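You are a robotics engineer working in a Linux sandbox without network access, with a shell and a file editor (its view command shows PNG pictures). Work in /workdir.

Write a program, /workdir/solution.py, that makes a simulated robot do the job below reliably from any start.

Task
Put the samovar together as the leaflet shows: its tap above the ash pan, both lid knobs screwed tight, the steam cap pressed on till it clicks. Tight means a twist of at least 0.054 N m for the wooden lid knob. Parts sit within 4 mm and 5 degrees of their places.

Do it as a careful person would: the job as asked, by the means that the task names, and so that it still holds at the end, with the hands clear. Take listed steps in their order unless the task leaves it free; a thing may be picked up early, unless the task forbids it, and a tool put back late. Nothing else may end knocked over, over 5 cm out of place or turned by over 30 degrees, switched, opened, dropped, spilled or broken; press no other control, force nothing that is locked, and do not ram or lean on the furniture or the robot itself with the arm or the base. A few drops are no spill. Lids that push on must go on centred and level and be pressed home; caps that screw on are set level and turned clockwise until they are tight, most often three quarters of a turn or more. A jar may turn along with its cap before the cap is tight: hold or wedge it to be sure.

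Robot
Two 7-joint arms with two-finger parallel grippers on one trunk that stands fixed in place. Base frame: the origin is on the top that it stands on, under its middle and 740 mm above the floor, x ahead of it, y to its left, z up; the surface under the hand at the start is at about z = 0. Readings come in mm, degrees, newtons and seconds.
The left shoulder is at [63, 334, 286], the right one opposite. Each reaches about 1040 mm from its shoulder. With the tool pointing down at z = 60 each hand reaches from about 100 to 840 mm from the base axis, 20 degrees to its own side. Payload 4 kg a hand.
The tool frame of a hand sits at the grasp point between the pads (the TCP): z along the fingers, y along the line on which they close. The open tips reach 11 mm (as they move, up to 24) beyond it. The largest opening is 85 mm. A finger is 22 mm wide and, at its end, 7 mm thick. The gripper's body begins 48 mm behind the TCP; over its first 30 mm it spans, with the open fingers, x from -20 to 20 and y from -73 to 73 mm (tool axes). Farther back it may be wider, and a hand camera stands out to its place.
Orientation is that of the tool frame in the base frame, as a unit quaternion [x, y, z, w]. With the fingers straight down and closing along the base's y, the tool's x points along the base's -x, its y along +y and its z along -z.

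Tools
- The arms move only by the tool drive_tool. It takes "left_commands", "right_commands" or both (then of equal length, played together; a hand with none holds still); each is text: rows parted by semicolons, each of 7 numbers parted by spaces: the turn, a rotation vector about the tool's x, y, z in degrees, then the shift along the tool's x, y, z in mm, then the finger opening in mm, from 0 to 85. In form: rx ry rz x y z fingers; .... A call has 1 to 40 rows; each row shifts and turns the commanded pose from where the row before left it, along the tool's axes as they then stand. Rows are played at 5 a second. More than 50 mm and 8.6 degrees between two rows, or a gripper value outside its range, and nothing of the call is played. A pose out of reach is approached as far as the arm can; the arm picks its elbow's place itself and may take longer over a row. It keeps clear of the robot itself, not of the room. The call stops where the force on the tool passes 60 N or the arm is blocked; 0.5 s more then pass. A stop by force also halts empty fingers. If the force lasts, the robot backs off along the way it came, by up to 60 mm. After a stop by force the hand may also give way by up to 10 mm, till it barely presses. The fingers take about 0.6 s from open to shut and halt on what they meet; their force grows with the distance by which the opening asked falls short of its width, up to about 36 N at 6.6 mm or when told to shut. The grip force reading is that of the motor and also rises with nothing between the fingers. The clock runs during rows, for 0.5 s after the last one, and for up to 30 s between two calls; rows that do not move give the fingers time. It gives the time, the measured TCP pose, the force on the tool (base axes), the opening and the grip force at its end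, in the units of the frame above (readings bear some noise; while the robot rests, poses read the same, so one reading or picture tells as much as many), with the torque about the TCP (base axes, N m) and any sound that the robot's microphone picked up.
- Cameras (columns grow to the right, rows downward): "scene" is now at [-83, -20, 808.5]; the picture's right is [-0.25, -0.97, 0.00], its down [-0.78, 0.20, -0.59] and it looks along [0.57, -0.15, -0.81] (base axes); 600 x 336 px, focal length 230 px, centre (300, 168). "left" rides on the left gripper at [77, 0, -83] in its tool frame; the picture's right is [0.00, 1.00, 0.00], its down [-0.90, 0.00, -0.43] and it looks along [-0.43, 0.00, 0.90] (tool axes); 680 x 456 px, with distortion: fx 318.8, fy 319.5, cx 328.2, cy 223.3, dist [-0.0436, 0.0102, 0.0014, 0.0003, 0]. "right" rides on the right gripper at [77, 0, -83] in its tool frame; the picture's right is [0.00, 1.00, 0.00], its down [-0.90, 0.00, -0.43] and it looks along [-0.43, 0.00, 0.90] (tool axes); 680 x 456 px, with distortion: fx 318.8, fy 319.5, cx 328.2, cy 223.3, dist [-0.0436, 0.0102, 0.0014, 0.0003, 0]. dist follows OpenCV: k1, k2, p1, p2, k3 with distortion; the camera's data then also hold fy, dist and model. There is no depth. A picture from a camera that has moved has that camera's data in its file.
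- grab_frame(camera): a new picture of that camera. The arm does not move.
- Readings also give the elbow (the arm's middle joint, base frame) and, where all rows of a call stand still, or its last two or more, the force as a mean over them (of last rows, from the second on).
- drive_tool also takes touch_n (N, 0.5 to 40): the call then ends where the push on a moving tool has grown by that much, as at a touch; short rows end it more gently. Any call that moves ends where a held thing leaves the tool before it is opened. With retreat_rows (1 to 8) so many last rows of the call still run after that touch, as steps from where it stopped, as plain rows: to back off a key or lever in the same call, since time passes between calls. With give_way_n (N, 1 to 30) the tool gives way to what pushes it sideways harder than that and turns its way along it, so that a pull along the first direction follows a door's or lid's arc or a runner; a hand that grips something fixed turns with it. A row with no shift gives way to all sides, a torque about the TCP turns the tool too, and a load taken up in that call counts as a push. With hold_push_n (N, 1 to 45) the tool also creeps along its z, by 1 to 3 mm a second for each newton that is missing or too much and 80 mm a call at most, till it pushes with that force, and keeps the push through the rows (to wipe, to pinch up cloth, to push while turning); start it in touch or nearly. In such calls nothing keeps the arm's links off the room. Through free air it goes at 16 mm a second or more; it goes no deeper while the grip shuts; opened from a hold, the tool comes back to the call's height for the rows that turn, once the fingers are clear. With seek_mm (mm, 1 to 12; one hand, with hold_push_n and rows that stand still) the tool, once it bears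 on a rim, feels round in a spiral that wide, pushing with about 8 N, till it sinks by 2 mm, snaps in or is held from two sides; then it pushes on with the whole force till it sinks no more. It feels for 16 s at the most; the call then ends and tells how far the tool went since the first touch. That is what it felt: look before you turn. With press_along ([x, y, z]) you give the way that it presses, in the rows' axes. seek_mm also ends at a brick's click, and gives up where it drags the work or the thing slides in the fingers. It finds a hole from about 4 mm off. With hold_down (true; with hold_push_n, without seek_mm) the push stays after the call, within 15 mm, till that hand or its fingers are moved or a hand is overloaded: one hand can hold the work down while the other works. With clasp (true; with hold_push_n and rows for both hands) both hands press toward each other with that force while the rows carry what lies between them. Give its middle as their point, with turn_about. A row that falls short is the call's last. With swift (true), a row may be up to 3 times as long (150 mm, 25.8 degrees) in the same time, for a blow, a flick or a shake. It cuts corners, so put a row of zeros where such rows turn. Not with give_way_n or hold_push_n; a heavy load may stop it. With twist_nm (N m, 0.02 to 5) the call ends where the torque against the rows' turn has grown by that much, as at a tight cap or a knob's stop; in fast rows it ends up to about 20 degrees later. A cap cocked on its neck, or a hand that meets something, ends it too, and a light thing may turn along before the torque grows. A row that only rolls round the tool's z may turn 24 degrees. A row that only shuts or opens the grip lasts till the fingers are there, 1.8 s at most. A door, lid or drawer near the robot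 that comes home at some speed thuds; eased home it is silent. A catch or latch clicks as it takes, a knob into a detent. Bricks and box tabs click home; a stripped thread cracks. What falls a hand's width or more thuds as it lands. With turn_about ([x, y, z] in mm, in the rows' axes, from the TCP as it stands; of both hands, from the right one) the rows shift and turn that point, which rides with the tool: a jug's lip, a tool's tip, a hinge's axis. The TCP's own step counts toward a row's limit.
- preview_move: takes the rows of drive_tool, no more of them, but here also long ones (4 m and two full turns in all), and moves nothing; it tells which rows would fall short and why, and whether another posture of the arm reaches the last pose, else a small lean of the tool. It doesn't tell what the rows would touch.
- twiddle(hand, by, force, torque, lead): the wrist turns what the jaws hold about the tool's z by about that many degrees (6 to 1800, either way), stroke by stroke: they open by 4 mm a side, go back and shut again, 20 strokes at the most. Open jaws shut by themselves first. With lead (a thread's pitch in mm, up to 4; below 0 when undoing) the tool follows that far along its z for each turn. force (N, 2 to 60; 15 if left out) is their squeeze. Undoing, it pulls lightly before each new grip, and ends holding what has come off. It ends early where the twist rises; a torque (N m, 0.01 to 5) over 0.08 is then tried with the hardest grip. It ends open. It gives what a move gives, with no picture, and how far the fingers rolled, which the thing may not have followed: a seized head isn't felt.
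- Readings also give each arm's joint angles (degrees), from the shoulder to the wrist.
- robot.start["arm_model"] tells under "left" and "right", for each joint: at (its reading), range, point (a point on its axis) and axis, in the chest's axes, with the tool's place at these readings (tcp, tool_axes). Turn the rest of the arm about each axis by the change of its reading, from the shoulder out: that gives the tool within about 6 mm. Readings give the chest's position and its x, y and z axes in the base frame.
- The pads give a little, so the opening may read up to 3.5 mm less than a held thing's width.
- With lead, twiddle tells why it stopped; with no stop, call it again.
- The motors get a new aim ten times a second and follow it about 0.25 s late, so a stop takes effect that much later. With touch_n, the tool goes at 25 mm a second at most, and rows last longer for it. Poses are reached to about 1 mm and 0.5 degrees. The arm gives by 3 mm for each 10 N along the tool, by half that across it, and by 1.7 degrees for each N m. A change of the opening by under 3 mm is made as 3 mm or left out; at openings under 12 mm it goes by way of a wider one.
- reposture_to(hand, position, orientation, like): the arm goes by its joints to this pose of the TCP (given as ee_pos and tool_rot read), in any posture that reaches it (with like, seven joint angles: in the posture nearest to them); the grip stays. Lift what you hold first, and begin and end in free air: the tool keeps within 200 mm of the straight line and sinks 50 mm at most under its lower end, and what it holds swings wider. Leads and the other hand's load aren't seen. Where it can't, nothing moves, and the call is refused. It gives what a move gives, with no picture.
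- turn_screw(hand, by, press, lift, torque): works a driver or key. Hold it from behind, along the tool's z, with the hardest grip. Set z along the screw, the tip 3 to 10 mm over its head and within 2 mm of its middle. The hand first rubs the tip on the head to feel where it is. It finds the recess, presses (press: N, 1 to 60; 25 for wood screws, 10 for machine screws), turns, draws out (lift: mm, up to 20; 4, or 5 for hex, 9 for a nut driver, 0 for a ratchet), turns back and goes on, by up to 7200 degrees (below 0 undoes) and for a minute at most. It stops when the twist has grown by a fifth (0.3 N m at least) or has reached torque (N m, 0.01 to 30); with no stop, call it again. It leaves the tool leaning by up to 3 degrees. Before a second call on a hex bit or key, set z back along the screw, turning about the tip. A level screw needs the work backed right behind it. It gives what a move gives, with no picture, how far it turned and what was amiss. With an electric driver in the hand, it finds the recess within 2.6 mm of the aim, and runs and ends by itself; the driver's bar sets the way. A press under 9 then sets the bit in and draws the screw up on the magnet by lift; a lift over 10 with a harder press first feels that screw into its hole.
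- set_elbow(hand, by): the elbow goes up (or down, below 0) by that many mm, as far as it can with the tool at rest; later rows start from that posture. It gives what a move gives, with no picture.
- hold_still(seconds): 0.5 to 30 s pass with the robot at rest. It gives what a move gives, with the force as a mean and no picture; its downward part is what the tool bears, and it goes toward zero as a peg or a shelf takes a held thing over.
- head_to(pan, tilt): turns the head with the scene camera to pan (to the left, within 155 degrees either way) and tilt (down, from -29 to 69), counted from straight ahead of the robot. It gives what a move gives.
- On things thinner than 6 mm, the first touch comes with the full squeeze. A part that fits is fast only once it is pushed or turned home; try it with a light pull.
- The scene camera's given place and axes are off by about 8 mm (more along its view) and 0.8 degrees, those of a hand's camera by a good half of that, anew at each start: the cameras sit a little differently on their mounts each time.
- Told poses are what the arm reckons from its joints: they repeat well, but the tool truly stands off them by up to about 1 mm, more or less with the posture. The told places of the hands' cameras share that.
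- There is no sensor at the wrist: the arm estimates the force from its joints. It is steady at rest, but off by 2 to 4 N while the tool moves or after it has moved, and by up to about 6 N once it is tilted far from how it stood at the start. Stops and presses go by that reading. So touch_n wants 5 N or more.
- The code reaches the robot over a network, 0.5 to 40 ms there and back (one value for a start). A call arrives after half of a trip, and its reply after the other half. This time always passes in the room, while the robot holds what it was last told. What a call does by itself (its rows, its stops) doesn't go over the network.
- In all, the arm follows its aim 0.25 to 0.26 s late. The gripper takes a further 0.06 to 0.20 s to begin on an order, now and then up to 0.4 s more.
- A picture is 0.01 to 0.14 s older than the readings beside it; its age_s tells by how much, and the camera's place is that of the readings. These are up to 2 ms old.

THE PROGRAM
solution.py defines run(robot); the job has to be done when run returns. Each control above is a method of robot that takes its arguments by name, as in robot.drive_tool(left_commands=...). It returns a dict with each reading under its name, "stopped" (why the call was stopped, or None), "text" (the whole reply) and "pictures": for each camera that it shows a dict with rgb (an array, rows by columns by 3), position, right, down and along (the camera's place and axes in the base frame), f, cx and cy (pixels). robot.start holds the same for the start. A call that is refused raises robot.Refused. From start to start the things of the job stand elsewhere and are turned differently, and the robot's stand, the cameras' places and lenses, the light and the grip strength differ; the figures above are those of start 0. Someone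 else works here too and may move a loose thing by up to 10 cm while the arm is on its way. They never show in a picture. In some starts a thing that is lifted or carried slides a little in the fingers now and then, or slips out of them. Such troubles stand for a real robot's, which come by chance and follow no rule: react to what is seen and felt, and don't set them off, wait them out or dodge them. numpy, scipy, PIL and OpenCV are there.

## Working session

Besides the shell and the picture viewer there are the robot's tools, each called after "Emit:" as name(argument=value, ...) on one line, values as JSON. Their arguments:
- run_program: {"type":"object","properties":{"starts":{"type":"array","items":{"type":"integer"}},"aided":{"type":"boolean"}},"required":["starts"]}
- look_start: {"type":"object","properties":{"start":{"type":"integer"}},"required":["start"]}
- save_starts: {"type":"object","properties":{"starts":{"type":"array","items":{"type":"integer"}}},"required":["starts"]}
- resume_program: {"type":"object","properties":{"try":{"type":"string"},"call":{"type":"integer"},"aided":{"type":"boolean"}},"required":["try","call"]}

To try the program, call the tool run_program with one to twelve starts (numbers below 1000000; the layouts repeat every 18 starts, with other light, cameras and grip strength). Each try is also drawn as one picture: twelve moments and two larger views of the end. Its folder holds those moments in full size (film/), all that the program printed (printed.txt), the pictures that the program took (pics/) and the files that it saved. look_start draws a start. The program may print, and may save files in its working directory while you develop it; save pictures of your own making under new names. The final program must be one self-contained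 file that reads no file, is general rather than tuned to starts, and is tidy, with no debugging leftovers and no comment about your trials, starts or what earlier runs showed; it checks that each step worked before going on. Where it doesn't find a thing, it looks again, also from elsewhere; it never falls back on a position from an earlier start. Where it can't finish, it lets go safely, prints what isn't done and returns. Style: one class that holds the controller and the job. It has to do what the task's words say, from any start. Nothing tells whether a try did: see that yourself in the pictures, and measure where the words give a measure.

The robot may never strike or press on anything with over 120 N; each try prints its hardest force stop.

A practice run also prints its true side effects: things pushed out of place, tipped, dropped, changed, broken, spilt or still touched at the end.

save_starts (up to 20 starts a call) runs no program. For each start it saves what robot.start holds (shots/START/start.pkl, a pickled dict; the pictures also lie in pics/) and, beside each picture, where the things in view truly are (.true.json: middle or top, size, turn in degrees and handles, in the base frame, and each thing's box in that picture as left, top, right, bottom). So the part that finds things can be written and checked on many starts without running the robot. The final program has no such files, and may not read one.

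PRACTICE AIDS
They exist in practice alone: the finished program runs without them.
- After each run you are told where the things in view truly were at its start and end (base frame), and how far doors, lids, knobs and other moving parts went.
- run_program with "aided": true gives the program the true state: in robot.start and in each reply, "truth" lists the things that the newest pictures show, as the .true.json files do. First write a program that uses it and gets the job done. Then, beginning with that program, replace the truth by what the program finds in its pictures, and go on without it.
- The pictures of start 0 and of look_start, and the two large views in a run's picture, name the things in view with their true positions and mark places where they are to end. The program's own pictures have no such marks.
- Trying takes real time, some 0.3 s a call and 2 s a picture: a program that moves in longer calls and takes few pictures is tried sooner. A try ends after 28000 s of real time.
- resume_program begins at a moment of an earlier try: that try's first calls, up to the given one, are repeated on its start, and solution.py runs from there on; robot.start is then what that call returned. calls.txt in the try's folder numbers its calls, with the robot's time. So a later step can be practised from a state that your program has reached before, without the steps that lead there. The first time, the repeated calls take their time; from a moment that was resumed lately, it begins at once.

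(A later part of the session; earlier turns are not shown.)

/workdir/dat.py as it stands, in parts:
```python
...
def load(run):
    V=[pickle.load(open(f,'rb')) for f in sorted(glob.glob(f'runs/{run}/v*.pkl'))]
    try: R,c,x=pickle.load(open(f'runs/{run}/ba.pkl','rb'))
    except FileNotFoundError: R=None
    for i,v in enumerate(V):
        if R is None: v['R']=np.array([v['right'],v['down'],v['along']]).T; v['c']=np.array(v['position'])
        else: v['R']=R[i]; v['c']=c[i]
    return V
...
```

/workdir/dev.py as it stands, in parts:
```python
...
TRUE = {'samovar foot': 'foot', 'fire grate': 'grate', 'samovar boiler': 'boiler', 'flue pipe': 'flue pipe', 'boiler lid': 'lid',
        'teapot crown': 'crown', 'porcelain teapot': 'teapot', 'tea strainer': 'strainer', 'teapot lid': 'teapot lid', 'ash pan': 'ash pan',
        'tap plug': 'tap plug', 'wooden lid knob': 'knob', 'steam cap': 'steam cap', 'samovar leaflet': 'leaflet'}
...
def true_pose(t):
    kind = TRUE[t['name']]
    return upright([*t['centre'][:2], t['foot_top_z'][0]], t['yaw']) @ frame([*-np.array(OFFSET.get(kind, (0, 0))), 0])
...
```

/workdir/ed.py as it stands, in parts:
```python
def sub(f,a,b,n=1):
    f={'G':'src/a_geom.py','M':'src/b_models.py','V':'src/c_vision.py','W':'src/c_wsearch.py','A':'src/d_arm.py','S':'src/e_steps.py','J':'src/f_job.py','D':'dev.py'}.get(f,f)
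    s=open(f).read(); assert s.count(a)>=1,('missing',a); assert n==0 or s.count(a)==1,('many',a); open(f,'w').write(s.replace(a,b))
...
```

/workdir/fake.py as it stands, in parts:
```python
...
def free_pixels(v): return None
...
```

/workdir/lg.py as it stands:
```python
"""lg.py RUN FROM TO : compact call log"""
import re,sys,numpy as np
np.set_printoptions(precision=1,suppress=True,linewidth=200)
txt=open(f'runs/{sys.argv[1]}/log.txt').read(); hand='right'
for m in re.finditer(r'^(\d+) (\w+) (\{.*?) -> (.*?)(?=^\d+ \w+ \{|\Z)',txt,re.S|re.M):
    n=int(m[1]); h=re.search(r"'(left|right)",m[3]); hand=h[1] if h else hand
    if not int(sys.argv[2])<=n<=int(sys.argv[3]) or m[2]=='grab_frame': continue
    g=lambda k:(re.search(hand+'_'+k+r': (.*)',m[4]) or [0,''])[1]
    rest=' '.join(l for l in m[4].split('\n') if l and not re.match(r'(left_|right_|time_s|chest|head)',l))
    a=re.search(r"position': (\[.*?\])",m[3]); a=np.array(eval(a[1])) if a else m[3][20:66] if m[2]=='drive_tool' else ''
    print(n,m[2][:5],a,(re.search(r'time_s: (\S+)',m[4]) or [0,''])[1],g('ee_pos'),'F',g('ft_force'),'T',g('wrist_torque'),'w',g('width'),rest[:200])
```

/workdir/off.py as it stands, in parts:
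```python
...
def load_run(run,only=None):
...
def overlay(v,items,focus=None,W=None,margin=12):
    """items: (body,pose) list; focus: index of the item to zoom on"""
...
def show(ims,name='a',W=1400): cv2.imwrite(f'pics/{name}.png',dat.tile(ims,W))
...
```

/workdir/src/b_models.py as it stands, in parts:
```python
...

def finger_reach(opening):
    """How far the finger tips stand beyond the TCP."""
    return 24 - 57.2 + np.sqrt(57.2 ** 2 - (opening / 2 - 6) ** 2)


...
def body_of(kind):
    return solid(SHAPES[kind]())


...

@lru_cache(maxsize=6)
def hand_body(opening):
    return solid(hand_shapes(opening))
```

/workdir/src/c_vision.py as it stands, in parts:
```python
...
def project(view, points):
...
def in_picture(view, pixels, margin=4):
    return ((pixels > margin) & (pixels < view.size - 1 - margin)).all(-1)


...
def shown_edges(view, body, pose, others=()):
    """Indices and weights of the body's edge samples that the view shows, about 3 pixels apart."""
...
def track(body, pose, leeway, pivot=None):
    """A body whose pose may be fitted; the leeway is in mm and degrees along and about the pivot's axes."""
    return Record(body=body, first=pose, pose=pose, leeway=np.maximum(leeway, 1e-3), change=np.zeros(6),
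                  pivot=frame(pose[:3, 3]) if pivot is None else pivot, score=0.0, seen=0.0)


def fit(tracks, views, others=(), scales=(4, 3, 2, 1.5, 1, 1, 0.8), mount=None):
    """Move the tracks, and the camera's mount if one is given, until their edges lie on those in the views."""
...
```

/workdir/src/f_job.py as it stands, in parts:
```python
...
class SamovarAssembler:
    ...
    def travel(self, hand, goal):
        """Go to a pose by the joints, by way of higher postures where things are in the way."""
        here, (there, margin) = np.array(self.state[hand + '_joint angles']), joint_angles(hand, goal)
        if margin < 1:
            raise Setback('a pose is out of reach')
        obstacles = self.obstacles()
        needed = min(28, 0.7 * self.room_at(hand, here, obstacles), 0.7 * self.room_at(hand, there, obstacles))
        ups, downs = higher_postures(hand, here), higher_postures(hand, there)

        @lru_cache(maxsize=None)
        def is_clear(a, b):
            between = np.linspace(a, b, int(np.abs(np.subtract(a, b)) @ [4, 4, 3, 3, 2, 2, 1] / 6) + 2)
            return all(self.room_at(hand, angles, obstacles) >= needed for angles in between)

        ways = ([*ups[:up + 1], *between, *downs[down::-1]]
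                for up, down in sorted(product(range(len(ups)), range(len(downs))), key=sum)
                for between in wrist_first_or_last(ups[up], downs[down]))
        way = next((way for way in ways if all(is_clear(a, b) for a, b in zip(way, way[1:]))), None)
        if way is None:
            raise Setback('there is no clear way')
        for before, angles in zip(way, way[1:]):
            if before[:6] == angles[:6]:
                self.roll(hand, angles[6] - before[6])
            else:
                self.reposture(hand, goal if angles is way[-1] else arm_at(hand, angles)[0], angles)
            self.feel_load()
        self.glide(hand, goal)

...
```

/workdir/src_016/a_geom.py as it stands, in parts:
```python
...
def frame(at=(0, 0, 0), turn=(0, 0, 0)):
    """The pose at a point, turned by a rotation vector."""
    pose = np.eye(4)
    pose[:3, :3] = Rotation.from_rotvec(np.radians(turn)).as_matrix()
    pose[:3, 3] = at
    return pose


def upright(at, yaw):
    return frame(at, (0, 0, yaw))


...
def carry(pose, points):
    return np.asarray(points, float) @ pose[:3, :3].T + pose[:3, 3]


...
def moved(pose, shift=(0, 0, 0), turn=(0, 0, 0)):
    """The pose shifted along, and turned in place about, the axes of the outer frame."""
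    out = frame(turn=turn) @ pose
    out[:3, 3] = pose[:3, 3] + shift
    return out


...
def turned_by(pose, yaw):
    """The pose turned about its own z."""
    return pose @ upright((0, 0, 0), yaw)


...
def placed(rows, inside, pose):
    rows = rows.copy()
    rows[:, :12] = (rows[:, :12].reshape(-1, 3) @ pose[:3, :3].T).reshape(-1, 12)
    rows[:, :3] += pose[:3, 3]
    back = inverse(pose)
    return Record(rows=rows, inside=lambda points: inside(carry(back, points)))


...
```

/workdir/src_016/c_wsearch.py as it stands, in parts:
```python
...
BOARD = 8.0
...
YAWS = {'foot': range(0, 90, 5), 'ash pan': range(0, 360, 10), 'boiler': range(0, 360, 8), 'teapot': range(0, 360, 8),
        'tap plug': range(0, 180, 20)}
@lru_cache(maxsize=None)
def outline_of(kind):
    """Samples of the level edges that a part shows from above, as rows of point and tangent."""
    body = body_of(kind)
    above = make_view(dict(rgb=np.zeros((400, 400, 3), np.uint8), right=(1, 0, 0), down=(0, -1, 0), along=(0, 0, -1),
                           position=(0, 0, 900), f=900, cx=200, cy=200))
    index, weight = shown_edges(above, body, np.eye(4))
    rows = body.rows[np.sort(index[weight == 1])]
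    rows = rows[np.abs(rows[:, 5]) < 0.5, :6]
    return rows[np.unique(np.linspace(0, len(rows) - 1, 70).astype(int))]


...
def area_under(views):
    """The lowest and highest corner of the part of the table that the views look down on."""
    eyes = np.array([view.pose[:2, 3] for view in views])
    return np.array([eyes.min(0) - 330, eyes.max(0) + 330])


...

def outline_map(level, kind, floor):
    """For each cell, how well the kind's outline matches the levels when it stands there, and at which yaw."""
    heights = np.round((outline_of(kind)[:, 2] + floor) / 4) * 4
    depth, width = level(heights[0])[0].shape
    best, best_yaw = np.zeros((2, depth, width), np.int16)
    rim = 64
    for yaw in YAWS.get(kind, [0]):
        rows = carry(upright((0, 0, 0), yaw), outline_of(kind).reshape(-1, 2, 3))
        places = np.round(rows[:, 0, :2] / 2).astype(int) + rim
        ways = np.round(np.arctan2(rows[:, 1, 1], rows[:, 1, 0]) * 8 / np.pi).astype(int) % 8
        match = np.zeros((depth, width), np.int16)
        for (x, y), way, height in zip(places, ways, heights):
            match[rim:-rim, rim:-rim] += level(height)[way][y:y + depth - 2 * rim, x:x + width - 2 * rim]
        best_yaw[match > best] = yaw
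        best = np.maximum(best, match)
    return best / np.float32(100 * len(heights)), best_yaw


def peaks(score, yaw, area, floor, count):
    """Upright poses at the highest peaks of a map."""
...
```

View /workdir/runs/017_start124/film.png

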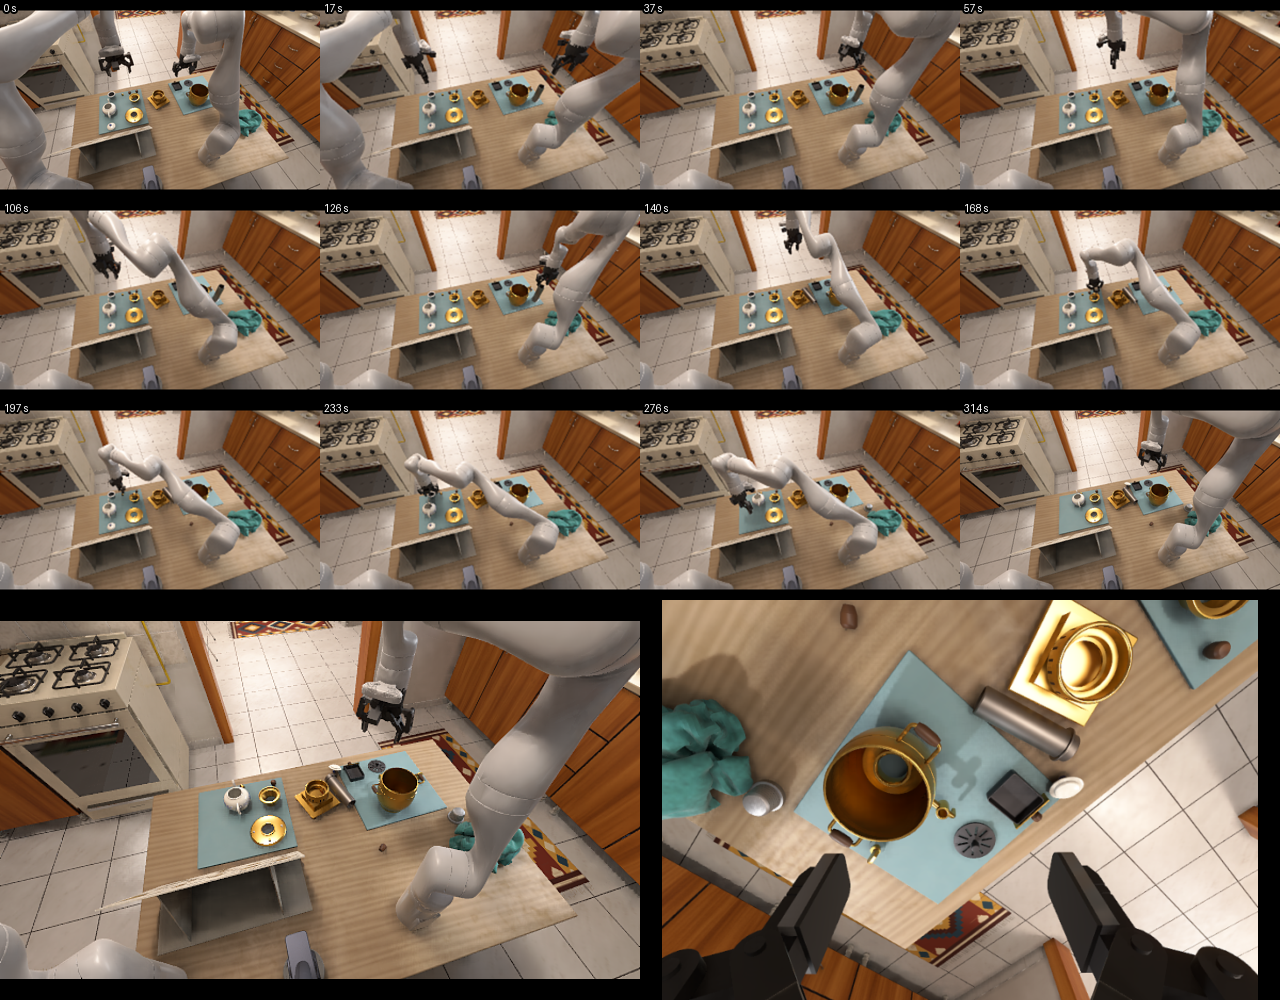

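```bash
cd /workdir && cat off.py t11.py ed.py build.py; ls runs/017_start124 runs/017_start124/pics | head -30; python - <<'E'
import pickle
for s in (109,124,127,128,130,120,121,122,123,125,126,129):
    sh=pickle.load(open(f'/workdir/runs/017_start{s}/shots.pkl','rb')); seen={}
    for x in sh[-12:]:
        for t in x['truth']: seen[(t['name'],tuple(round(c/15) for c in t['centre']))]=t
    print(s,[(t['name'].split()[-1],[round(c) for c in t['centre']],t['tilt']) for t in seen.values() if t.get('tilt',0)>3])
print(t)
E
```

```text
"""offline helpers: from off import *"""
import glob,json,pickle,time,re
for f in sorted(glob.glob('src/*.py')): exec(open(f).read())
STATE=''; exec(open('dev.py').read().split('class Spy')[0])
import dat
np.set_printoptions(precision=2,suppress=True,linewidth=200)
def mount_of(c): return frame(c[:3],c[3:])
def load_run(run,only=None):
    shots=pickle.load(open(f'runs/{run}/shots.pkl','rb'))
    files=sorted([f for f in glob.glob(f'runs/{run}/pics/*.png') if not f.split('/')[-1].startswith('000_') and 'scene' not in f],key=lambda f:int(f.split('/')[-1].split('_')[0]))[-len(shots):]
    V={}
    for s,f in zip(shots,files):
        if only is not None and s['n'] not in only: continue
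        p=json.load(open(f[:-4]+'.json')); p['position']=carry(s['tool'],CAMERA); p['rgb']=cv2.imread(f)[...,::-1]
        v=make_view(p,mount_of(s['mount'])); v.hand=s['hand']; v.tool=s['tool']; v.screens=[(hand_body(round(s['w'])),s['tool'])]; v.s=s; v.n=s['n']; V[s['n']]=v
    return V
def truths(*lists):
    out={}
    for l in lists:
        for t in l or []:
            k=TRUE.get(t['name'])
            if k=='knob': k='knob%d'%min([i for i in range(9) if 'knob%d'%i not in out or np.linalg.norm(out['knob%d'%i][:2,3]-t['centre'][:2])<5])
            if k: out[k]=true_pose(t)
    return out
def kind_of(k): return 'knob' if 'knob' in k else k
def overlay(v,items,focus=None,W=None,margin=12):
    """items: (body,pose) list; focus: index of the item to zoom on"""
    P=[]
    for i,(b,T) in enumerate(items):
        idx,w=shown_edges(v,b,T,[x for j,x in enumerate(items) if j!=i]); P.append((project(v,carry(T,b.rows[idx,:3])),w))
    lo,hi,k=np.zeros(2),v.size-1.,1
    if focus is not None and len(P[focus][0]): lo=P[focus][0].min(0)-margin; hi=P[focus][0].max(0)+margin
    if W: k=W/(hi-lo).max()
    im=cv2.warpAffine(v.rgb[...,::-1].copy(),np.array([[-k,0,hi[0]*k],[0,-k,hi[1]*k]]),tuple(((hi-lo)*k).astype(int).tolist()),flags=cv2.INTER_CUBIC)
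    for px,w in P:
        for p,ww in zip((hi-px)*k,w): cv2.circle(im,tuple(np.round(p*8).astype(int).tolist()),7,(255,0,255) if ww==1 else (255,255,0),-1,cv2.LINE_AA,3)
    cv2.putText(im,str(getattr(v,'n','')),(2,12),0,.45,(0,0,255)); return im
def show(ims,name='a',W=1400): cv2.imwrite(f'pics/{name}.png',dat.tile(ims,W))
STARTS=(0,2,5,6,8,10,11,16,21,23,35,41)
def survey_of(st):
    V=[];ts=[]
    for f in sorted(glob.glob(f'runs/008_start{st}/v*.pkl')):
        p=pickle.load(open(f,'rb')); ts+=p['truth']
        if 'p' in p:
            T=frame(p['p'],Rotation.from_quat(p['q']).as_rotvec(degrees=True)); p['position']=carry(T,CAMERA)
        v=make_view(p); v.hand=p['hand']; v.n=len(V)
        if 'p' in p: v.tool=T; v.screens=[(hand_body(85),T)]
        V.append(v)
    return V,truths(ts)
from off import *
import sys,resource
rss=lambda:resource.getrusage(0).ru_maxrss//1024
print('base',rss())
class R:
    def __init__(s,st): s.start=pickle.load(open(f'shots/0/start.pkl','rb'))
run=sys.argv[1]; sh=pickle.load(open(f'runs/{run}/shots.pkl','rb')); T=truths(*[s['truth'] for s in sh[:int(sys.argv[2])]]); d=SamovarAssembler(R(0)); print('bodies',rss())
V=list(load_run(run,[s['n'] for s in sh[:int(sys.argv[2])]]).values()); print('views',rss())
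for v in V: v.pose=v.told; v.free=free_pixels(v)
def rep():
    out={}
    for n,p in d.parts.items():
        if p.pose is None: out[n]=None; continue
        k=min([k for k in T if kind_of(k)==p.kind],key=lambda k:distance(T[k],p.pose)); e=distance(T[k],p.pose)
        y=wrap(yaw_of(inverse(T[k])@p.pose),{"grate":36,"foot":90,"tap plug":180}.get(n,360)) if n in ("grate","foot","tap plug","boiler","lid","teapot","ash pan") else 0
        if e>1.8 or abs(y)>2: out[n]=round(float(e),1),round(float(y))
    print(out,{h:m.change.round(1).tolist() for h,m in d.mounts.items()},rss(),'%.0f'%(time.time()-t))
t=time.time()
for h in HANDS: d.calibrate(h,V[:16])
for i in range(2):
    for p in d.parts.values(): p.pose=None
    d.search(list(d.parts.values()),[v for v in V if d.mounts[v.hand].known]); rep()
    for h in HANDS: d.calibrate(h,V)
print(len(leaflet_face(V)),rss())
def sub(f,a,b,n=1):
    f={'G':'src/a_geom.py','M':'src/b_models.py','V':'src/c_vision.py','W':'src/c_wsearch.py','A':'src/d_arm.py','S':'src/e_steps.py','J':'src/f_job.py','D':'dev.py'}.get(f,f)
    s=open(f).read(); assert s.count(a)>=1,('missing',a); assert n==0 or s.count(a)==1,('many',a); open(f,'w').write(s.replace(a,b))
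def method(name,new,f='src/f_job.py'):
    """replace a whole method (or function) by name"""
    import re
    s=open(f).read(); m=re.search(r'^( *)def %s\(.*?\n(?=\n*(?:\1(?:def |# -|@)|def |class |# -|[A-Z_]+ = )|\Z)'%name,s,re.S|re.M); assert m,name
    open(f,'w').write(s[:m.start()]+new.lstrip('\n')+s[m.end():])
"""build.py [experiment.py [state.pkl]] : no arguments makes the final file"""
import sys,glob,base64
s=''.join(open(f).read() for f in sorted(glob.glob('src/*.py')))
if len(sys.argv)>1:
    s+=open('dev.py').read()+'\nSTATE = %r\n'%(base64.b64encode(open(sys.argv[2],'rb').read()).decode() if len(sys.argv)>2 else '')+open(sys.argv[1]).read()
compile(s,'solution.py','exec'); open('solution.py','w').write(s); print(len(s.splitlines()),'lines')
runs/017_start124:
calls.txt
film
film.png
lines.txt
log.txt
pics
printed.txt
shots.pkl
solution.py
state191.pkl

runs/017_start124/pics:
000_left.json
000_left.png
000_right.json
000_right.png
000_scene.json
000_scene.png
009_left.json
009_left.png
012_left.json
012_left.png
014_left.json
014_left.png
017_left.json
017_left.png
026_right.json
026_right.png
028_right.json
109 [('strainer', [272, -334, 24], 78), ('plug', [343, -327, 19], 78), ('knob', [423, -344, 18], 90), ('knob', [430, -283, 10], 90), ('cap', [288, -427, 7], 90)]
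124 [('knob', [267, -330, 10], 90), ('cap', [656, 86, 15], 90)]
127 [('plug', [698, -273, 8], 100), ('knob', [477, -266, -730], 90), ('cap', [312, -403, 7], 90), ('pipe', [382, -661, 28], 96)]
128 [('strainer', [1233, -713, -716], 78), ('plug', [289, -271, 11], 78), ('knob', [610, -63, 18], 90), ('knob', [687, -168, 10], 90)]
130 [('pipe', [722, -138, -716], 92), ('strainer', [630, -123, 24], 78), ('plug', [583, -144, 8], 100), ('knob', [335, -726, 10], 90), ('knob', [335, -334, 10], 90)]
120 [('pipe', [1610, -524, -716], 92), ('crown', [-316, 320, -709], 66), ('strainer', [231, -154, 23], 175), ('knob', [373, -354, 18], 90)]
121 [('pipe', [604, -224, 25], 93), ('strainer', [320, -318, 21], 180), ('plug', [662, -270, 8], 100), ('knob', [274, -309, 10], 90), ('cap', [646, -64, 9], 141)]
122 [('boiler', [411, -313, 73], 9), ('strainer', [135, -481, 21], 180), ('lid', [386, -264, 48], 33), ('pipe', [902, -291, -716], 92), ('plug', [308, -355, 8], 100)]
123 [('pipe', [1007, -372, -716], 92), ('strainer', [106, -420, 21], 180), ('lid', [713, -76, 16], 4), ('knob', [231, -558, 13], 57)]
125 [('pipe', [225, -421, 24], 92), ('teapot', [308, -554, 43], 69), ('strainer', [652, -185, 21], 180), ('knob', [279, -374, 10], 90), ('knob', [531, -268, 13], 124), ('cap', [665, -238, 7], 90)]
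126 [('strainer', [643, -158, 21], 180), ('lid', [-14095, 9603, -60754], 156), ('plug', [627, -567, 16], 100), ('knob', [662, -123, 10], 90), ('knob', [541, -91, 10], 90)]
129 [('boiler', [418, -407, 65], 68), ('pipe', [428, -346, 61], 68), ('lid', [514, -288, 22], 28), ('plug', [325, -362, 8], 100)]
{'name': 'boiler board', 'centre': [508.0, -454.0, 11.0], 'size': [320.0, 320.0, 22.0], 'yaw': 88.0, 'tilt': 0, 'foot_top_z': [0.0, 22.0]}
```

View /workdir/runs/017_start129/film.png

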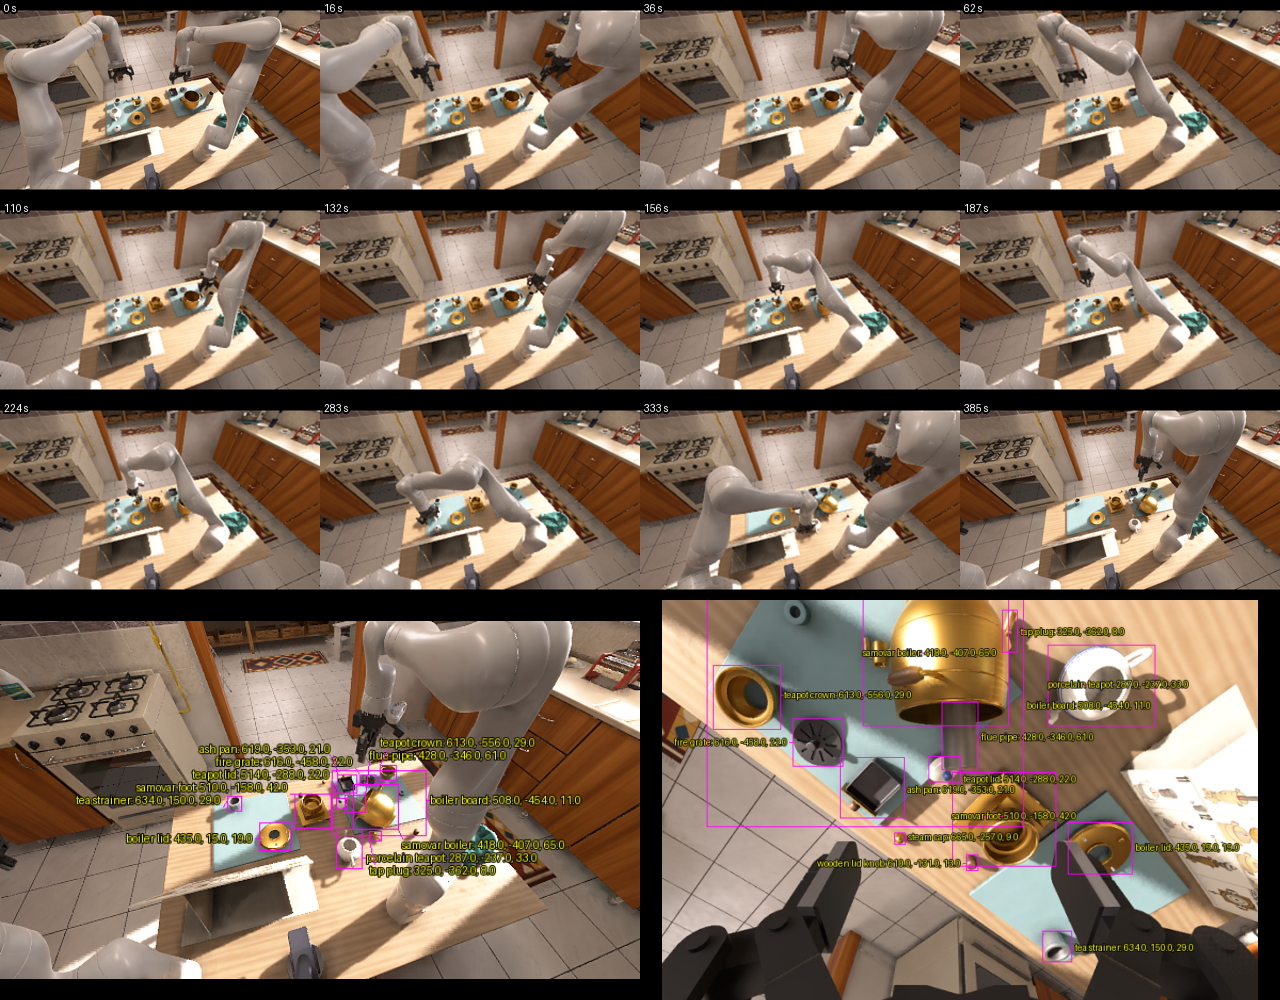

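```bash
cd /workdir && python - <<'E'
import pickle
for s in (129,122,127):
    sh=pickle.load(open(f'/workdir/runs/017_start{s}/shots.pkl','rb')); last=None
    for x in sh:
        for t in x['truth']:
            if t['name']=='samovar boiler' and (t['centre'],t['tilt'])!=last: last=(t['centre'],t['tilt']); print(s,x['n'],last,t['yaw'],x['held'])
E
python lg.py 017_start129 68 80 | cut -c1-250; grep -n -B6 -A3 'no clear way' runs/017_start124/lines.txt runs/017_start129/lines.txt | cut -c1-220
```

```text
129 8 ([456.0, -427.0, 71.0], 0) 88.0 None
129 80 ([417.0, -384.0, 71.0], 0) 48.0 None
129 176 ([400.0, -397.0, 68.0], 66) 88.0 teapot lid
129 194 ([418.0, -407.0, 65.0], 68) 96.0 teapot
122 8 ([459.0, -430.0, 71.0], 0) 89.0 None
122 165 ([411.0, -313.0, 73.0], 9) 49.0 None
127 8 ([447.0, -428.0, 71.0], 0) 91.0 None
127 148 ([389.0, -473.0, 71.0], 0) 119.0 strainer
68 drive 0.000 -0.000 0.000 0.000 0.000 4.682 55.800;0. 136.7 [393.3, -561.5, 154.7] F [0.8, 0.2, 1.0] T [0.03, 0.1, -0.03] w 56.1 right joints allow a turn about the tool's z of: [220.0, -270.0]
69 drive 0.000 0.000 0.000 0.000 0.000 0.000 0.000'} 137.7 [393.2, -561.4, 154.7] F [0.9, 0.1, 1.8] T [0.09, 0.11, -0.04] w 41.2 right joints allow a turn about the tool's z of: [220.0, -270.0]
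71 drive -0.000 0.000 0.000 -0.000 -0.000 -7.962 0.000; 139.9 [392.8, -562.1, 202.7] F [1.0, -0.2, -1.2] T [0.0, 0.09, -0.02] w 41.2 right joints allow a turn about the tool's z of: [220.0, -270.0]
72 repos [ 392.3 -562.8  263.2] 141.5 [391.8, -563.2, 263.7] F [0.9, 1.5, -2.7] T [-0.13, 0.16, 0.01] w 41.2 
73 repos [ 406.8 -411.2  354.9] 144.2 [407.4, -410.9, 355.3] F [0.2, -1.7, -3.5] T [0.28, 0.04, 0.02] w 41.2 
74 repos [ 406.8 -411.2  294.9] 145.4 [406.3, -410.7, 294.6] F [0.8, -0.7, -0.9] T [0.13, 0.02, 0.0] w 41.2 
75 repos [ 406.8 -411.2  234.9] 146.8 [406.9, -411.0, 234.8] F [0.7, 0.5, -1.7] T [0.03, 0.13, 0.06] w 41.2 
76 drive 0.000 0.000 0.000 0.000 0.000 0.000 0.000'} 147.5 [406.9, -411.0, 235.1] F [0.8, 0.6, -1.8] T [0.02, 0.13, 0.07] w 41.2 right joints allow a turn about the tool's z of: [200.0, -170.0]
78 drive 0 0 0 -0.19 -40.00 -0.01 0.0;0 0 0 -0.19 -40.0 150.0 [406.6, -210.9, 234.8] F [0.9, -0.5, -0.1] T [0.09, 0.16, -0.02] w 55.4 right joints allow a turn about the tool's z of: [160.0, -270.0]
79 drive 0.000 0.000 0.000 0.000 0.000 0.000 55.800'} 150.7 [406.6, -211.0, 234.8] F [0.9, -0.5, -0.1] T [0.08, 0.15, -0.04] w 55.4 right joints allow a turn about the tool's z of: [160.0, -270.0]
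runs/017_start124/lines.txt-13-69  load flue pipe 0.59/0.61/219 w42.0 [-0.3 -0.   0.2] [ 0. -0.  0.]  err [ 0.7  0.3 -0.1]  t0  lag [-0.7 -0.1  0.1]
runs/017_start124/lines.txt-14-70 EVENT drive_tool ['heard: thud'] None []
runs/017_start124/lines.txt-15-72 DROP flue pipe h 160 v 200  ['thud'] (array([-140.,  -69.]), 'z', [-16.0, 63.0], 'tilt', 92)
runs/017_start124/lines.txt-16-72 PLAN left knob t141 right gc 0.0 turn 180 spin 180 cost 9.1
runs/017_start124/lines.txt-17-75 take left knob 0.73/39 [-0.7 -0.6 -0. ] y0.4 t0.0 err [-0.  -0.1 -0. ]  t0
runs/017_start124/lines.txt-18-79  grip w20.8 F 30.1 0.54 [0.3 0.3 0.4] err [ 0.2 -0.3 -0. ]  t0
runs/017_start124/lines.txt:19:80 SETBACK left knob there is no clear way
runs/017_start124/lines.txt-20-84  load left knob 0.70/0.54/27 w20.8 [0.  0.1 0.1] [-0.1 -0.4 -0. ]  err [-0.5 -0.5  0.5]  t0  lag [0.  0.2 0.3]
runs/017_start124/lines.txt-21-85  lag [-0.   0.3  0. ]
runs/017_start124/lines.txt-22-86  load left knob 0.67/0.54/27 w20.8 [0.1 0.  0.2] [-0.1  0.1 -0. ]  err [-0.4 -0.6 -0. ]  t0  lag [-0.   0.3  0. ]
--
runs/017_start129/lines.txt-32-133  grip w76.9 F 43.8 0.53 [ 0.5 -0.1  0.9] err [-0.3  0.2 -0.1]  t0
runs/017_start129/lines.txt-33-138  load crown 0.64/0.53/329 w76.9 [-0.1 -0.1  0.5] [ 0.1 -1.   0. ]  err [-0.3  0.6  0.1]  t0  lag [-0.3 -0.4 -0.1]
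runs/017_start129/lines.txt-34-141 DROP crown h 80 v 200  [] (array([-6., -1.]), 'z', [8.0, 49.0], 'tilt', 0)
runs/017_start129/lines.txt-35-141 PLAN strainer t242 right gc 2.5 turn 180 spin 150 cost 15.7
runs/017_start129/lines.txt-36-144 take strainer 0.65/130 [-0.7  1.1  0. ] y0.1 t0.0 err [-0.4  0.3  0. ]  t0
runs/017_start129/lines.txt-37-148  grip w54.1 F 43.8 0.58 [ 0.5 -0.1  0.3] err [0.3 0.5 0.1]  t0
runs/017_start129/lines.txt:38:149 SETBACK strainer there is no clear way
runs/017_start129/lines.txt-39-153  load strainer 0.60/0.58/135 w54.1 [-0.1  0.1  0.1] [ 0.3 -0.2 -0. ]  err [-0.1 -0.   0.5]  t0  lag [-0.3  0.5  0.2]
runs/017_start129/lines.txt-40-154  lag [0.1 0.4 0.2]
runs/017_start129/lines.txt-41-155  load strainer 0.61/0.58/135 w54.1 [-0.   0.1  0.1] [ 0.3 -0.2 -0. ]  err [ 0.5  0.1 -0.2]  t0  lag [0.1 0.4 0.2]
```

```bash
cd /workdir && cp -r src src_017 && python - <<'E'
from ed import *
sub('M','''@lru_cache(maxsize=6)
def hand_body''','''@lru_cache(maxsize=None)
def resting(kind, rest):
    """The pose in which a part stands, or lies tipped towards +x, on z = 0 at the origin."""
    if rest == STANDS:
        return np.eye(4)
    pose = turned_by(frame(turn=(0, rest[1], 0)), rest[0])
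    points = carry(pose, body_of(kind).rows[:, :3])
    low, high = points.min(0), points.max(0)
    return moved(pose, -np.r_[(low + high)[:2] / 2, low[2]])


@lru_cache(maxsize=6)
def hand_body''')
sub('M','''def finger_reach(opening):''','''# How parts lie when they have fallen over: their spin about their own axis, and that axis's tilt.
STANDS = (0, 0)
FALLEN = {'tap plug': [(0, 78), (90, 100)], 'flue pipe': [(0, 92)], 'steam cap': [(0, 90), (0, 141)],
          'knob': [(0, 90), (0, 57), (0, 124)], 'strainer': [(0, 78), (0, 180)]}


def finger_reach(opening):''')
sub('M','''}


# How parts lie''','''}

# How parts lie''')
sub('W','''def outline_of(kind):
    """Samples of the level edges that a part shows from above, as rows of point and tangent."""
    body = body_of(kind)
''','''def outline_of(kind, rest):
    """Samples of the level edges that a part shows from above, as rows of point and tangent."""
    body, pose = body_of(kind), resting(kind, rest)
''')
sub('W','''    index, weight = shown_edges(above, body, np.eye(4))
    rows = body.rows[np.sort(index[weight == 1])]
''','''    index, weight = shown_edges(above, body, pose)
    rows = placed(body.rows[np.sort(index[weight == 1])], None, pose).rows
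''')
sub('W','''def outline_map(level, kind, floor):
    """For each cell, how well the kind's outline matches the levels when it stands there, and at which yaw."""
    heights = np.round((outline_of(kind)[:, 2] + floor) / 4) * 4
''','''def outline_map(level, kind, floor, rest=STANDS):
    """For each cell, how well the kind's outline matches the levels when it rests there, and at which yaw."""
    outline = outline_of(kind, rest)
    heights = np.round((outline[:, 2] + floor) / 4) * 4
''')
sub('W','''    for yaw in YAWS.get(kind, [0]):
        rows = carry(upright((0, 0, 0), yaw), outline_of(kind).reshape(-1, 2, 3))
''','''    for yaw in YAWS.get(kind, [0]) if rest == STANDS else range(0, 360, 8):
        rows = carry(upright((0, 0, 0), yaw), outline.reshape(-1, 2, 3))
''')
E
cat > t16.py <<'E'
"""offline search for fallen parts in the 017 runs"""
from off import *
import sys
ims=[]
for st in sys.argv[1:]:
    run=f'017_start{st}'; sh=pickle.load(open(f'runs/{run}/shots.pkl','rb')); V=list(load_run(run,[s['n'] for s in sh[-12:]]).values())
    for v in V: v.free=free_pixels(v)
    seen={}
    for x in sh[-12:]:
        for t in x['truth']:
            if t['name'] in TRUE and t['centre'][2]>-5: seen[(t['name'],tuple(round(c/15) for c in t['centre']))]=t
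    area=area_under(V); level=lru_cache(maxsize=20)(partial(level_edges,V,area))
    others=[(body_of(TRUE[t['name']]),true_pose(t)) for t in seen.values() if t['tilt']<3 and TRUE[t['name']]!='leaflet']
    taken=cKDTree(np.vstack([carry(pose, body.skin)[:, :2] for body, pose in others]))
    for kind in FALLEN:
        ts=[t for t in seen.values() if TRUE[t['name']]==kind and t['tilt']>3]
        if not ts: continue
        t0=time.time(); body=body_of(kind); fits=[]
        for rest,floor in product([STANDS]+FALLEN[kind],(BOARD,0)):
            R=resting(kind,rest)
            clear=((p,m) for p,m in peaks(*outline_map(level,kind,floor,rest),area,floor,25) if m>.1 and np.mean(taken.query(carry(p@R,body.rough)[:,:2])[0]<3)<.2)
            for rank,(p,m) in enumerate(islice(clear,4)):
                near=[v for v in V if np.linalg.norm((v.pose-p)[:2,3])<330]
                f=fit([track(body,p@R,[5,5,.3,0,0,10],p)],near,others,(3,2,1.5,1,1)); c=carry(f.pose,body.skin).mean(0)
                fits.append((f.score*min(f.seen,50)/50,m,rank,rest,floor,c,f,near))
        fits.sort(key=lambda f:-f[0]); places=[]
        for f in fits:
            if all(np.linalg.norm((f[5]-g[5])[:2])>18 for g in places): places.append(f)
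        print(st,kind,'%.0fs'%(time.time()-t0),[([round(c) for c in t['centre']],t['tilt'],'d%d'%min(np.linalg.norm(v.pose[:2,3]-t['centre'][:2]) for v in V)) for t in ts])
        for f in places[:len(ts)+2]:
            e=min(np.linalg.norm(f[5][:2]-t['centre'][:2]) for t in ts)
            print('    %s %.2f map %.2f #%d'%('OK ' if e<12 else '   ',f[0],f[1],f[2]),f[3],f[4],f[5].round(),'seen %d'%f[6].seen)
            if e<12:
                v=min(f[7],key=lambda v:-len(shown_edges(v,body,f[6].pose,others)[0])); ims.append(overlay(v,[(body,f[6].pose)],0,170,8))
show(ims)
E
python t16.py 109 124 127 128 130 120 121 123 125 126 129 122
```

```text
109 tap plug 4s [([343, -327, 19], 78, 'd48')]
    OK  0.58 map 0.42 #0 (0, 78) 8.0 [ 343. -327.   20.] seen 501
        0.30 map 0.34 #1 (0, 78) 8.0 [ 339. -359.   20.] seen 523
        0.27 map 0.26 #2 (0, 78) 0 [ 417. -290.   12.] seen 595
109 steam cap 1s [([288, -427, 7], 90, 'd26')]
    OK  0.72 map 0.55 #0 (0, 90) 0 [ 288. -428.    8.] seen 147
        0.49 map 0.55 #0 (0, 141) 8.0 [ 484. -566.   18.] seen 119
        0.40 map 0.26 #3 (0, 0) 0 [ 424. -285.    8.] seen 202
109 knob 2s [([423, -344, 18], 90, 'd27'), ([430, -283, 10], 90, 'd30')]
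    OK  0.72 map 0.55 #0 (0, 90) 0 [ 431. -284.   11.] seen 301
        0.45 map 0.53 #1 (0, 57) 8.0 [ 484. -561.   22.] seen 124
        0.37 map 0.34 #1 (0, 90) 8.0 [ 337. -341.   19.] seen 247
        0.32 map 0.21 #1 (0, 0) 8.0 [ 280. -328.   21.] seen 195
109 strainer 3s [([272, -334, 24], 78, 'd24')]
    OK  0.46 map 0.34 #0 (0, 78) 0 [ 271. -335.   25.] seen 718
        0.20 map 0.25 #1 (0, 78) 0 [655. -48.  25.] seen 279
        0.19 map 0.22 #2 (0, 180) 0 [ 210. -573.   19.] seen 259
124 steam cap 2s [([656, 86, 15], 90, 'd223')]
        0.39 map 0.25 #0 (0, 0) 0 [ 263. -325.    8.] seen 160
        0.32 map 0.27 #1 (0, 90) 8.0 [659. -64.  16.] seen 79
        0.31 map 0.32 #0 (0, 90) 0 [ 354. -316.    8.] seen 213
124 knob 2s [([267, -330, 10], 90, 'd25')]
    OK  0.69 map 0.46 #0 (0, 90) 0 [ 267. -331.   11.] seen 234
        0.31 map 0.33 #1 (0, 90) 0 [ 359. -404.   11.] seen 214
        0.27 map 0.30 #3 (0, 90) 0 [ 561. -292.   11.] seen 308
127 tap plug 4s [([698, -273, 8], 100, 'd54')]
    OK  0.63 map 0.48 #0 (90, 100) 0 [ 697. -273.    7.] seen 394
        0.34 map 0.26 #3 (90, 100) 0 [ 714. -295.    7.] seen 306
        0.34 map 0.27 #2 (90, 100) 0 [ 718. -276.    7.] seen 277
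127 flue pipe 4s [([382, -661, 28], 96, 'd205')]
        0.24 map 0.26 #2 (0, 92) 0 [589. -49.  25.] seen 735
        0.22 map 0.24 #1 (0, 92) 8.0 [453. -55.  33.] seen 606
        0.16 map 0.11 #2 (0, 0) 0 [386. -43.  72.] seen 410
127 steam cap 1s [([312, -403, 7], 90, 'd52')]
        0.49 map 0.36 #0 (0, 90) 8.0 [ 485. -568.   16.] seen 117
        0.45 map 0.32 #2 (0, 90) 8.0 [ 703. -282.   16.] seen 144
        0.36 map 0.38 #0 (0, 90) 0 [ 346. -304.    8.] seen 166
128 tap plug 4s [([289, -271, 11], 78, 'd65')]
    OK  0.50 map 0.34 #0 (0, 78) 0 [ 290. -272.   12.] seen 382
        0.29 map 0.30 #0 (90, 100) 8.0 [624. -64.  15.] seen 329
        0.24 map 0.23 #2 (90, 100) 0 [ 692. -181.    8.] seen 353
128 knob 2s [([610, -63, 18], 90, 'd79'), ([687, -168, 10], 90, 'd56')]
    OK  0.69 map 0.53 #0 (0, 90) 8.0 [610. -65.  19.] seen 157
    OK  0.66 map 0.48 #1 (0, 90) 0 [ 686. -169.   11.] seen 182
        0.42 map 0.38 #0 (0, 0) 0 [ 486. -576.   13.] seen 136
        0.23 map 0.34 #2 (0, 90) 0 [ 435. -292.   11.] seen 257
130 tap plug 4s [([583, -144, 8], 100, 'd42')]
    OK  0.56 map 0.50 #0 (90, 100) 0 [ 582. -144.    7.] seen 391
        0.34 map 0.33 #1 (90, 100) 0 [ 577. -170.    8.] seen 335
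        0.32 map 0.31 #2 (90, 100) 0 [ 595. -158.    7.] seen 385
130 knob 2s [([335, -726, 10], 90, 'd260'), ([335, -334, 10], 90, 'd36')]
    OK  0.53 map 0.39 #1 (0, 90) 0 [ 335. -334.   11.] seen 231
        0.52 map 0.44 #0 (0, 90) 0 [ 582. -157.   11.] seen 192
        0.45 map 0.41 #0 (0, 0) 0 [ 481. -573.   13.] seen 125
        0.41 map 0.38 #2 (0, 90) 0 [ 210. -445.   11.] seen 179
130 strainer 3s [([630, -123, 24], 78, 'd22')]
    OK  0.56 map 0.40 #0 (0, 78) 0 [ 629. -123.   25.] seen 620
        0.25 map 0.21 #3 (0, 180) 8.0 [ 257. -617.   27.] seen 266
        0.20 map 0.29 #0 (0, 180) 0 [ 252. -413.   19.] seen 618
120 knob 3s [([373, -354, 18], 90, 'd25')]
    OK  0.74 map 0.56 #0 (0, 90) 8.0 [ 372. -353.   19.] seen 277
        0.37 map 0.42 #1 (0, 90) 0 [ 353. -389.   11.] seen 227
        0.21 map 0.60 #1 (0, 57) 0 [ 624. -384.   14.] seen 148
120 strainer 4s [([231, -154, 23], 175, 'd176')]
    OK  0.44 map 0.28 #0 (0, 180) 0 [ 229. -153.   19.] seen 372
        0.21 map 0.20 #2 (0, 180) 8.0 [ 213. -572.   27.] seen 264
        0.19 map 0.23 #2 (0, 78) 0 [ 363. -343.   25.] seen 883
121 tap plug 4s [([662, -270, 8], 100, 'd41')]
    OK  0.66 map 0.58 #0 (90, 100) 0 [ 662. -271.    7.] seen 395
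        0.41 map 0.39 #1 (90, 100) 0 [ 679. -283.    7.] seen 403
        0.34 map 0.33 #0 (0, 78) 0 [ 353. -331.   12.] seen 521
121 flue pipe 4s [([604, -224, 25], 93, 'd54')]
    OK  0.28 map 0.25 #3 (0, 92) 8.0 [ 598. -228.   33.] seen 1679
        0.24 map 0.26 #1 (0, 92) 8.0 [ 605. -204.   33.] seen 1232
        0.22 map 0.30 #0 (0, 0) 0 [ 322. -318.   71.] seen 1241
121 steam cap 1s [([646, -64, 9], 141, 'd57')]
    OK  0.75 map 0.68 #1 (0, 141) 0 [646. -64.  10.] seen 117
        0.45 map 0.55 #0 (0, 141) 8.0 [ 505. -563.   18.] seen 115
        0.42 map 0.31 #2 (0, 0) 8.0 [ 670. -270.   16.] seen 137
121 knob 1s [([274, -309, 10], 90, 'd19')]
    OK  0.69 map 0.46 #1 (0, 90) 0 [ 275. -310.   11.] seen 232
        0.51 map 0.60 #1 (0, 124) 0 [ 674. -269.   14.] seen 191
        0.44 map 0.40 #2 (0, 90) 0 [641. -66.  11.] seen 151
121 strainer 2s [([320, -318, 21], 180, 'd32')]
    OK  0.64 map 0.59 #0 (0, 180) 0 [ 320. -320.   19.] seen 713
        0.22 map 0.22 #1 (0, 180) 8.0 [ 213. -572.   27.] seen 258
        0.18 map 0.24 #2 (0, 78) 0 [670. -37.  25.] seen 265
123 knob 3s [([231, -558, 13], 57, 'd122')]
    OK  0.50 map 0.26 #2 (0, 0) 0 [ 232. -558.   13.] seen 126
        0.48 map 0.58 #0 (0, 124) 8.0 [706. -69.  22.] seen 80
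        0.46 map 0.43 #0 (0, 0) 0 [ 485. -570.   13.] seen 130
123 strainer 4s [([106, -420, 21], 180, 'd156')]
    OK  0.67 map 0.34 #1 (0, 180) 0 [ 106. -419.   19.] seen 266
        0.31 map 0.42 #0 (0, 180) 0 [715. -74.  19.] seen 274
        0.21 map 0.22 #1 (0, 78) 8.0 [496. -58.  33.] seen 258
125 flue pipe 5s [([225, -421, 24], 92, 'd44')]
        0.34 map 0.26 #3 (0, 92) 0 [686. -27.  25.] seen 509
        0.25 map 0.30 #0 (0, 92) 0 [ 331. -415.   25.] seen 1206
        0.23 map 0.25 #0 (0, 0) 0 [ 650. -184.   71.] seen 1109
125 steam cap 1s [([665, -238, 7], 90, 'd11')]
    OK  0.66 map 0.54 #0 (0, 90) 0 [ 667. -238.    8.] seen 146
        0.47 map 0.42 #1 (0, 90) 0 [ 280. -379.    8.] seen 152
        0.47 map 0.60 #0 (0, 141) 8.0 [ 500. -561.   18.] seen 121
125 knob 1s [([279, -374, 10], 90, 'd46'), ([531, -268, 13], 124, 'd31')]
    OK  0.51 map 0.41 #0 (0, 90) 0 [ 281. -373.   11.] seen 225
        0.50 map 0.54 #0 (0, 57) 8.0 [ 499. -557.   22.] seen 131
        0.32 map 0.33 #2 (0, 90) 0 [ 344. -370.   11.] seen 257
        0.32 map 0.28 #2 (0, 0) 0 [ 663. -239.   13.] seen 167
125 strainer 2s [([652, -185, 21], 180, 'd43')]
    OK  0.68 map 0.57 #0 (0, 180) 0 [ 653. -186.   19.] seen 605
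        0.20 map 0.18 #1 (0, 0) 8.0 [ 301. -576.   30.] seen 632
        0.19 map 0.14 #3 (0, 0) 0 [ 324. -546.   22.] seen 710
126 tap plug 3s [([627, -567, 16], 100, 'd218')]
        0.31 map 0.33 #0 (90, 100) 8.0 [ 651. -131.   15.] seen 342
        0.27 map 0.22 #3 (90, 100) 0 [ 548. -101.    7.] seen 246
        0.26 map 0.24 #0 (0, 78) 8.0 [ 669. -137.   20.] seen 348
126 knob 1s [([662, -123, 10], 90, 'd22'), ([541, -91, 10], 90, 'd63')]
    OK  0.69 map 0.39 #1 (0, 90) 0 [542. -92.  11.] seen 154
    OK  0.64 map 0.51 #0 (0, 90) 0 [ 664. -124.   11.] seen 180
        0.40 map 0.37 #0 (0, 0) 0 [ 482. -567.   13.] seen 123
        0.21 map 0.52 #3 (0, 57) 8.0 [480. -37.  22.] seen 91
126 strainer 3s [([643, -158, 21], 180, 'd27')]
    OK  0.71 map 0.60 #0 (0, 180) 0 [ 646. -158.   19.] seen 527
        0.22 map 0.22 #1 (0, 180) 0 [ 211. -574.   19.] seen 255
        0.21 map 0.25 #2 (0, 78) 0 [663. -31.  25.] seen 243
129 tap plug 4s [([325, -362, 8], 100, 'd50')]
    OK  0.44 map 0.32 #0 (90, 100) 0 [ 325. -362.    8.] seen 499
        0.29 map 0.31 #2 (0, 78) 0 [ 567. -291.   12.] seen 580
        0.28 map 0.34 #1 (0, 78) 0 [ 642. -293.   12.] seen 452
129 flue pipe 3s [([428, -346, 61], 68, 'd34')]
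        0.31 map 0.27 #2 (0, 92) 0 [ 686. -399.   25.] seen 815
        0.29 map 0.28 #0 (0, 92) 0 [ 687. -373.   25.] seen 900
        0.19 map 0.28 #1 (0, 92) 0 [ 323. -524.   25.] seen 1172
122 tap plug 4s [([308, -355, 8], 100, 'd22')]
    OK  0.47 map 0.38 #0 (90, 100) 0 [ 309. -354.    7.] seen 485
        0.32 map 0.27 #1 (90, 100) 0 [ 490. -554.    7.] seen 333
        0.29 map 0.33 #0 (0, 78) 0 [ 545. -292.   12.] seen 634
122 strainer 4s [([135, -481, 21], 180, 'd144')]
    OK  0.56 map 0.29 #1 (0, 180) 0 [ 136. -480.   19.] seen 342
        0.29 map 0.31 #0 (0, 180) 8.0 [ 394. -301.   27.] seen 951
        0.26 map 0.30 #2 (0, 78) 8.0 [ 387. -275.   33.] seen 1121
```

View /workdir/pics/a.png

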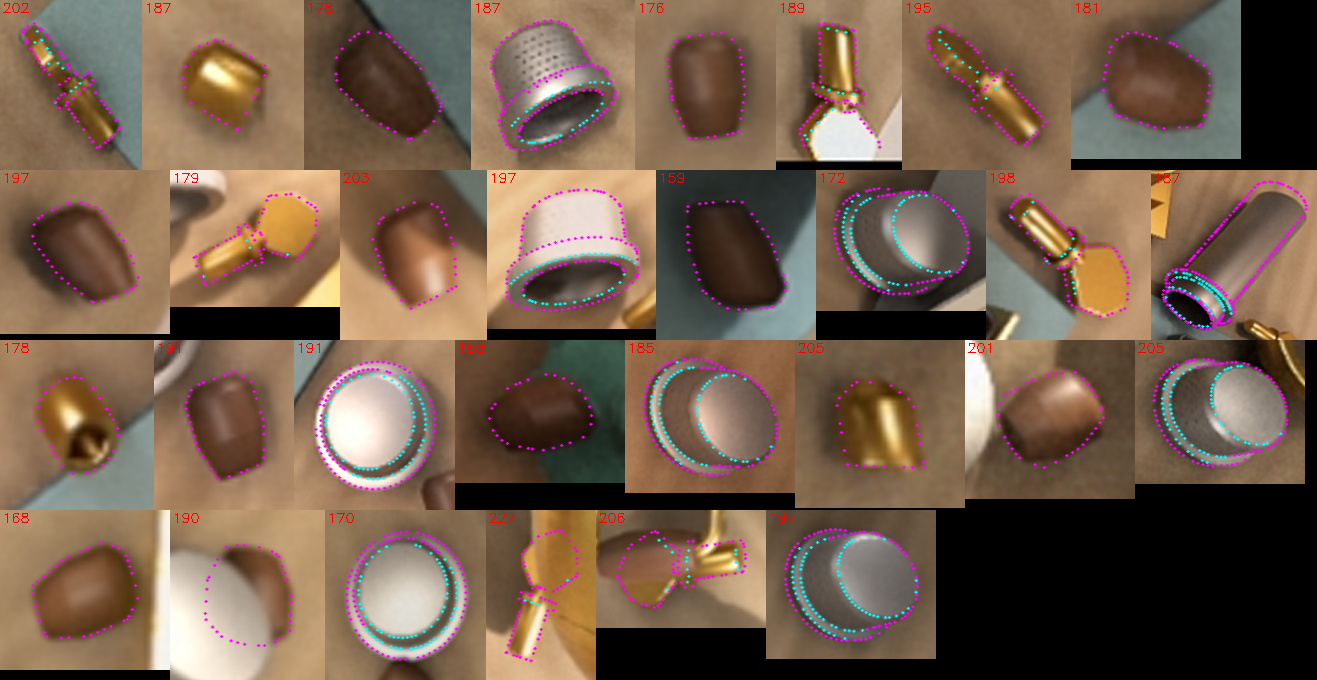

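```bash
cd /workdir && cat > t17.py <<'E'
from off import *
ims=[]
for st,c,r in ((121,(604,-224,25),110),(125,(225,-421,24),110),(127,(312,-403,7),40),(125,(531,-268,13),40),(109,(423,-344,18),40),(123,(231,-558,13),40)):
    run=f'017_start{st}'; sh=pickle.load(open(f'runs/{run}/shots.pkl','rb')); V=list(load_run(run,[s['n'] for s in sh[-12:]]).values())
    V=[v for v in V if in_picture(v,project(v,np.array(c,float)),10)]; V.sort(key=lambda v:np.linalg.norm(v.pose[:2,3]-c[:2]))
    for v in V[:3]:
        p=project(v,np.array(c,float)); k=110/(r*.8); ims.append(cv2.warpAffine(v.rgb[...,::-1].copy(),np.array([[k,0,110-p[0]*k],[0,k,110-p[1]*k]]),(220,220),flags=cv2.INTER_CUBIC))
show(ims,'b')
E
python t17.py
```

```text
(no output)
```

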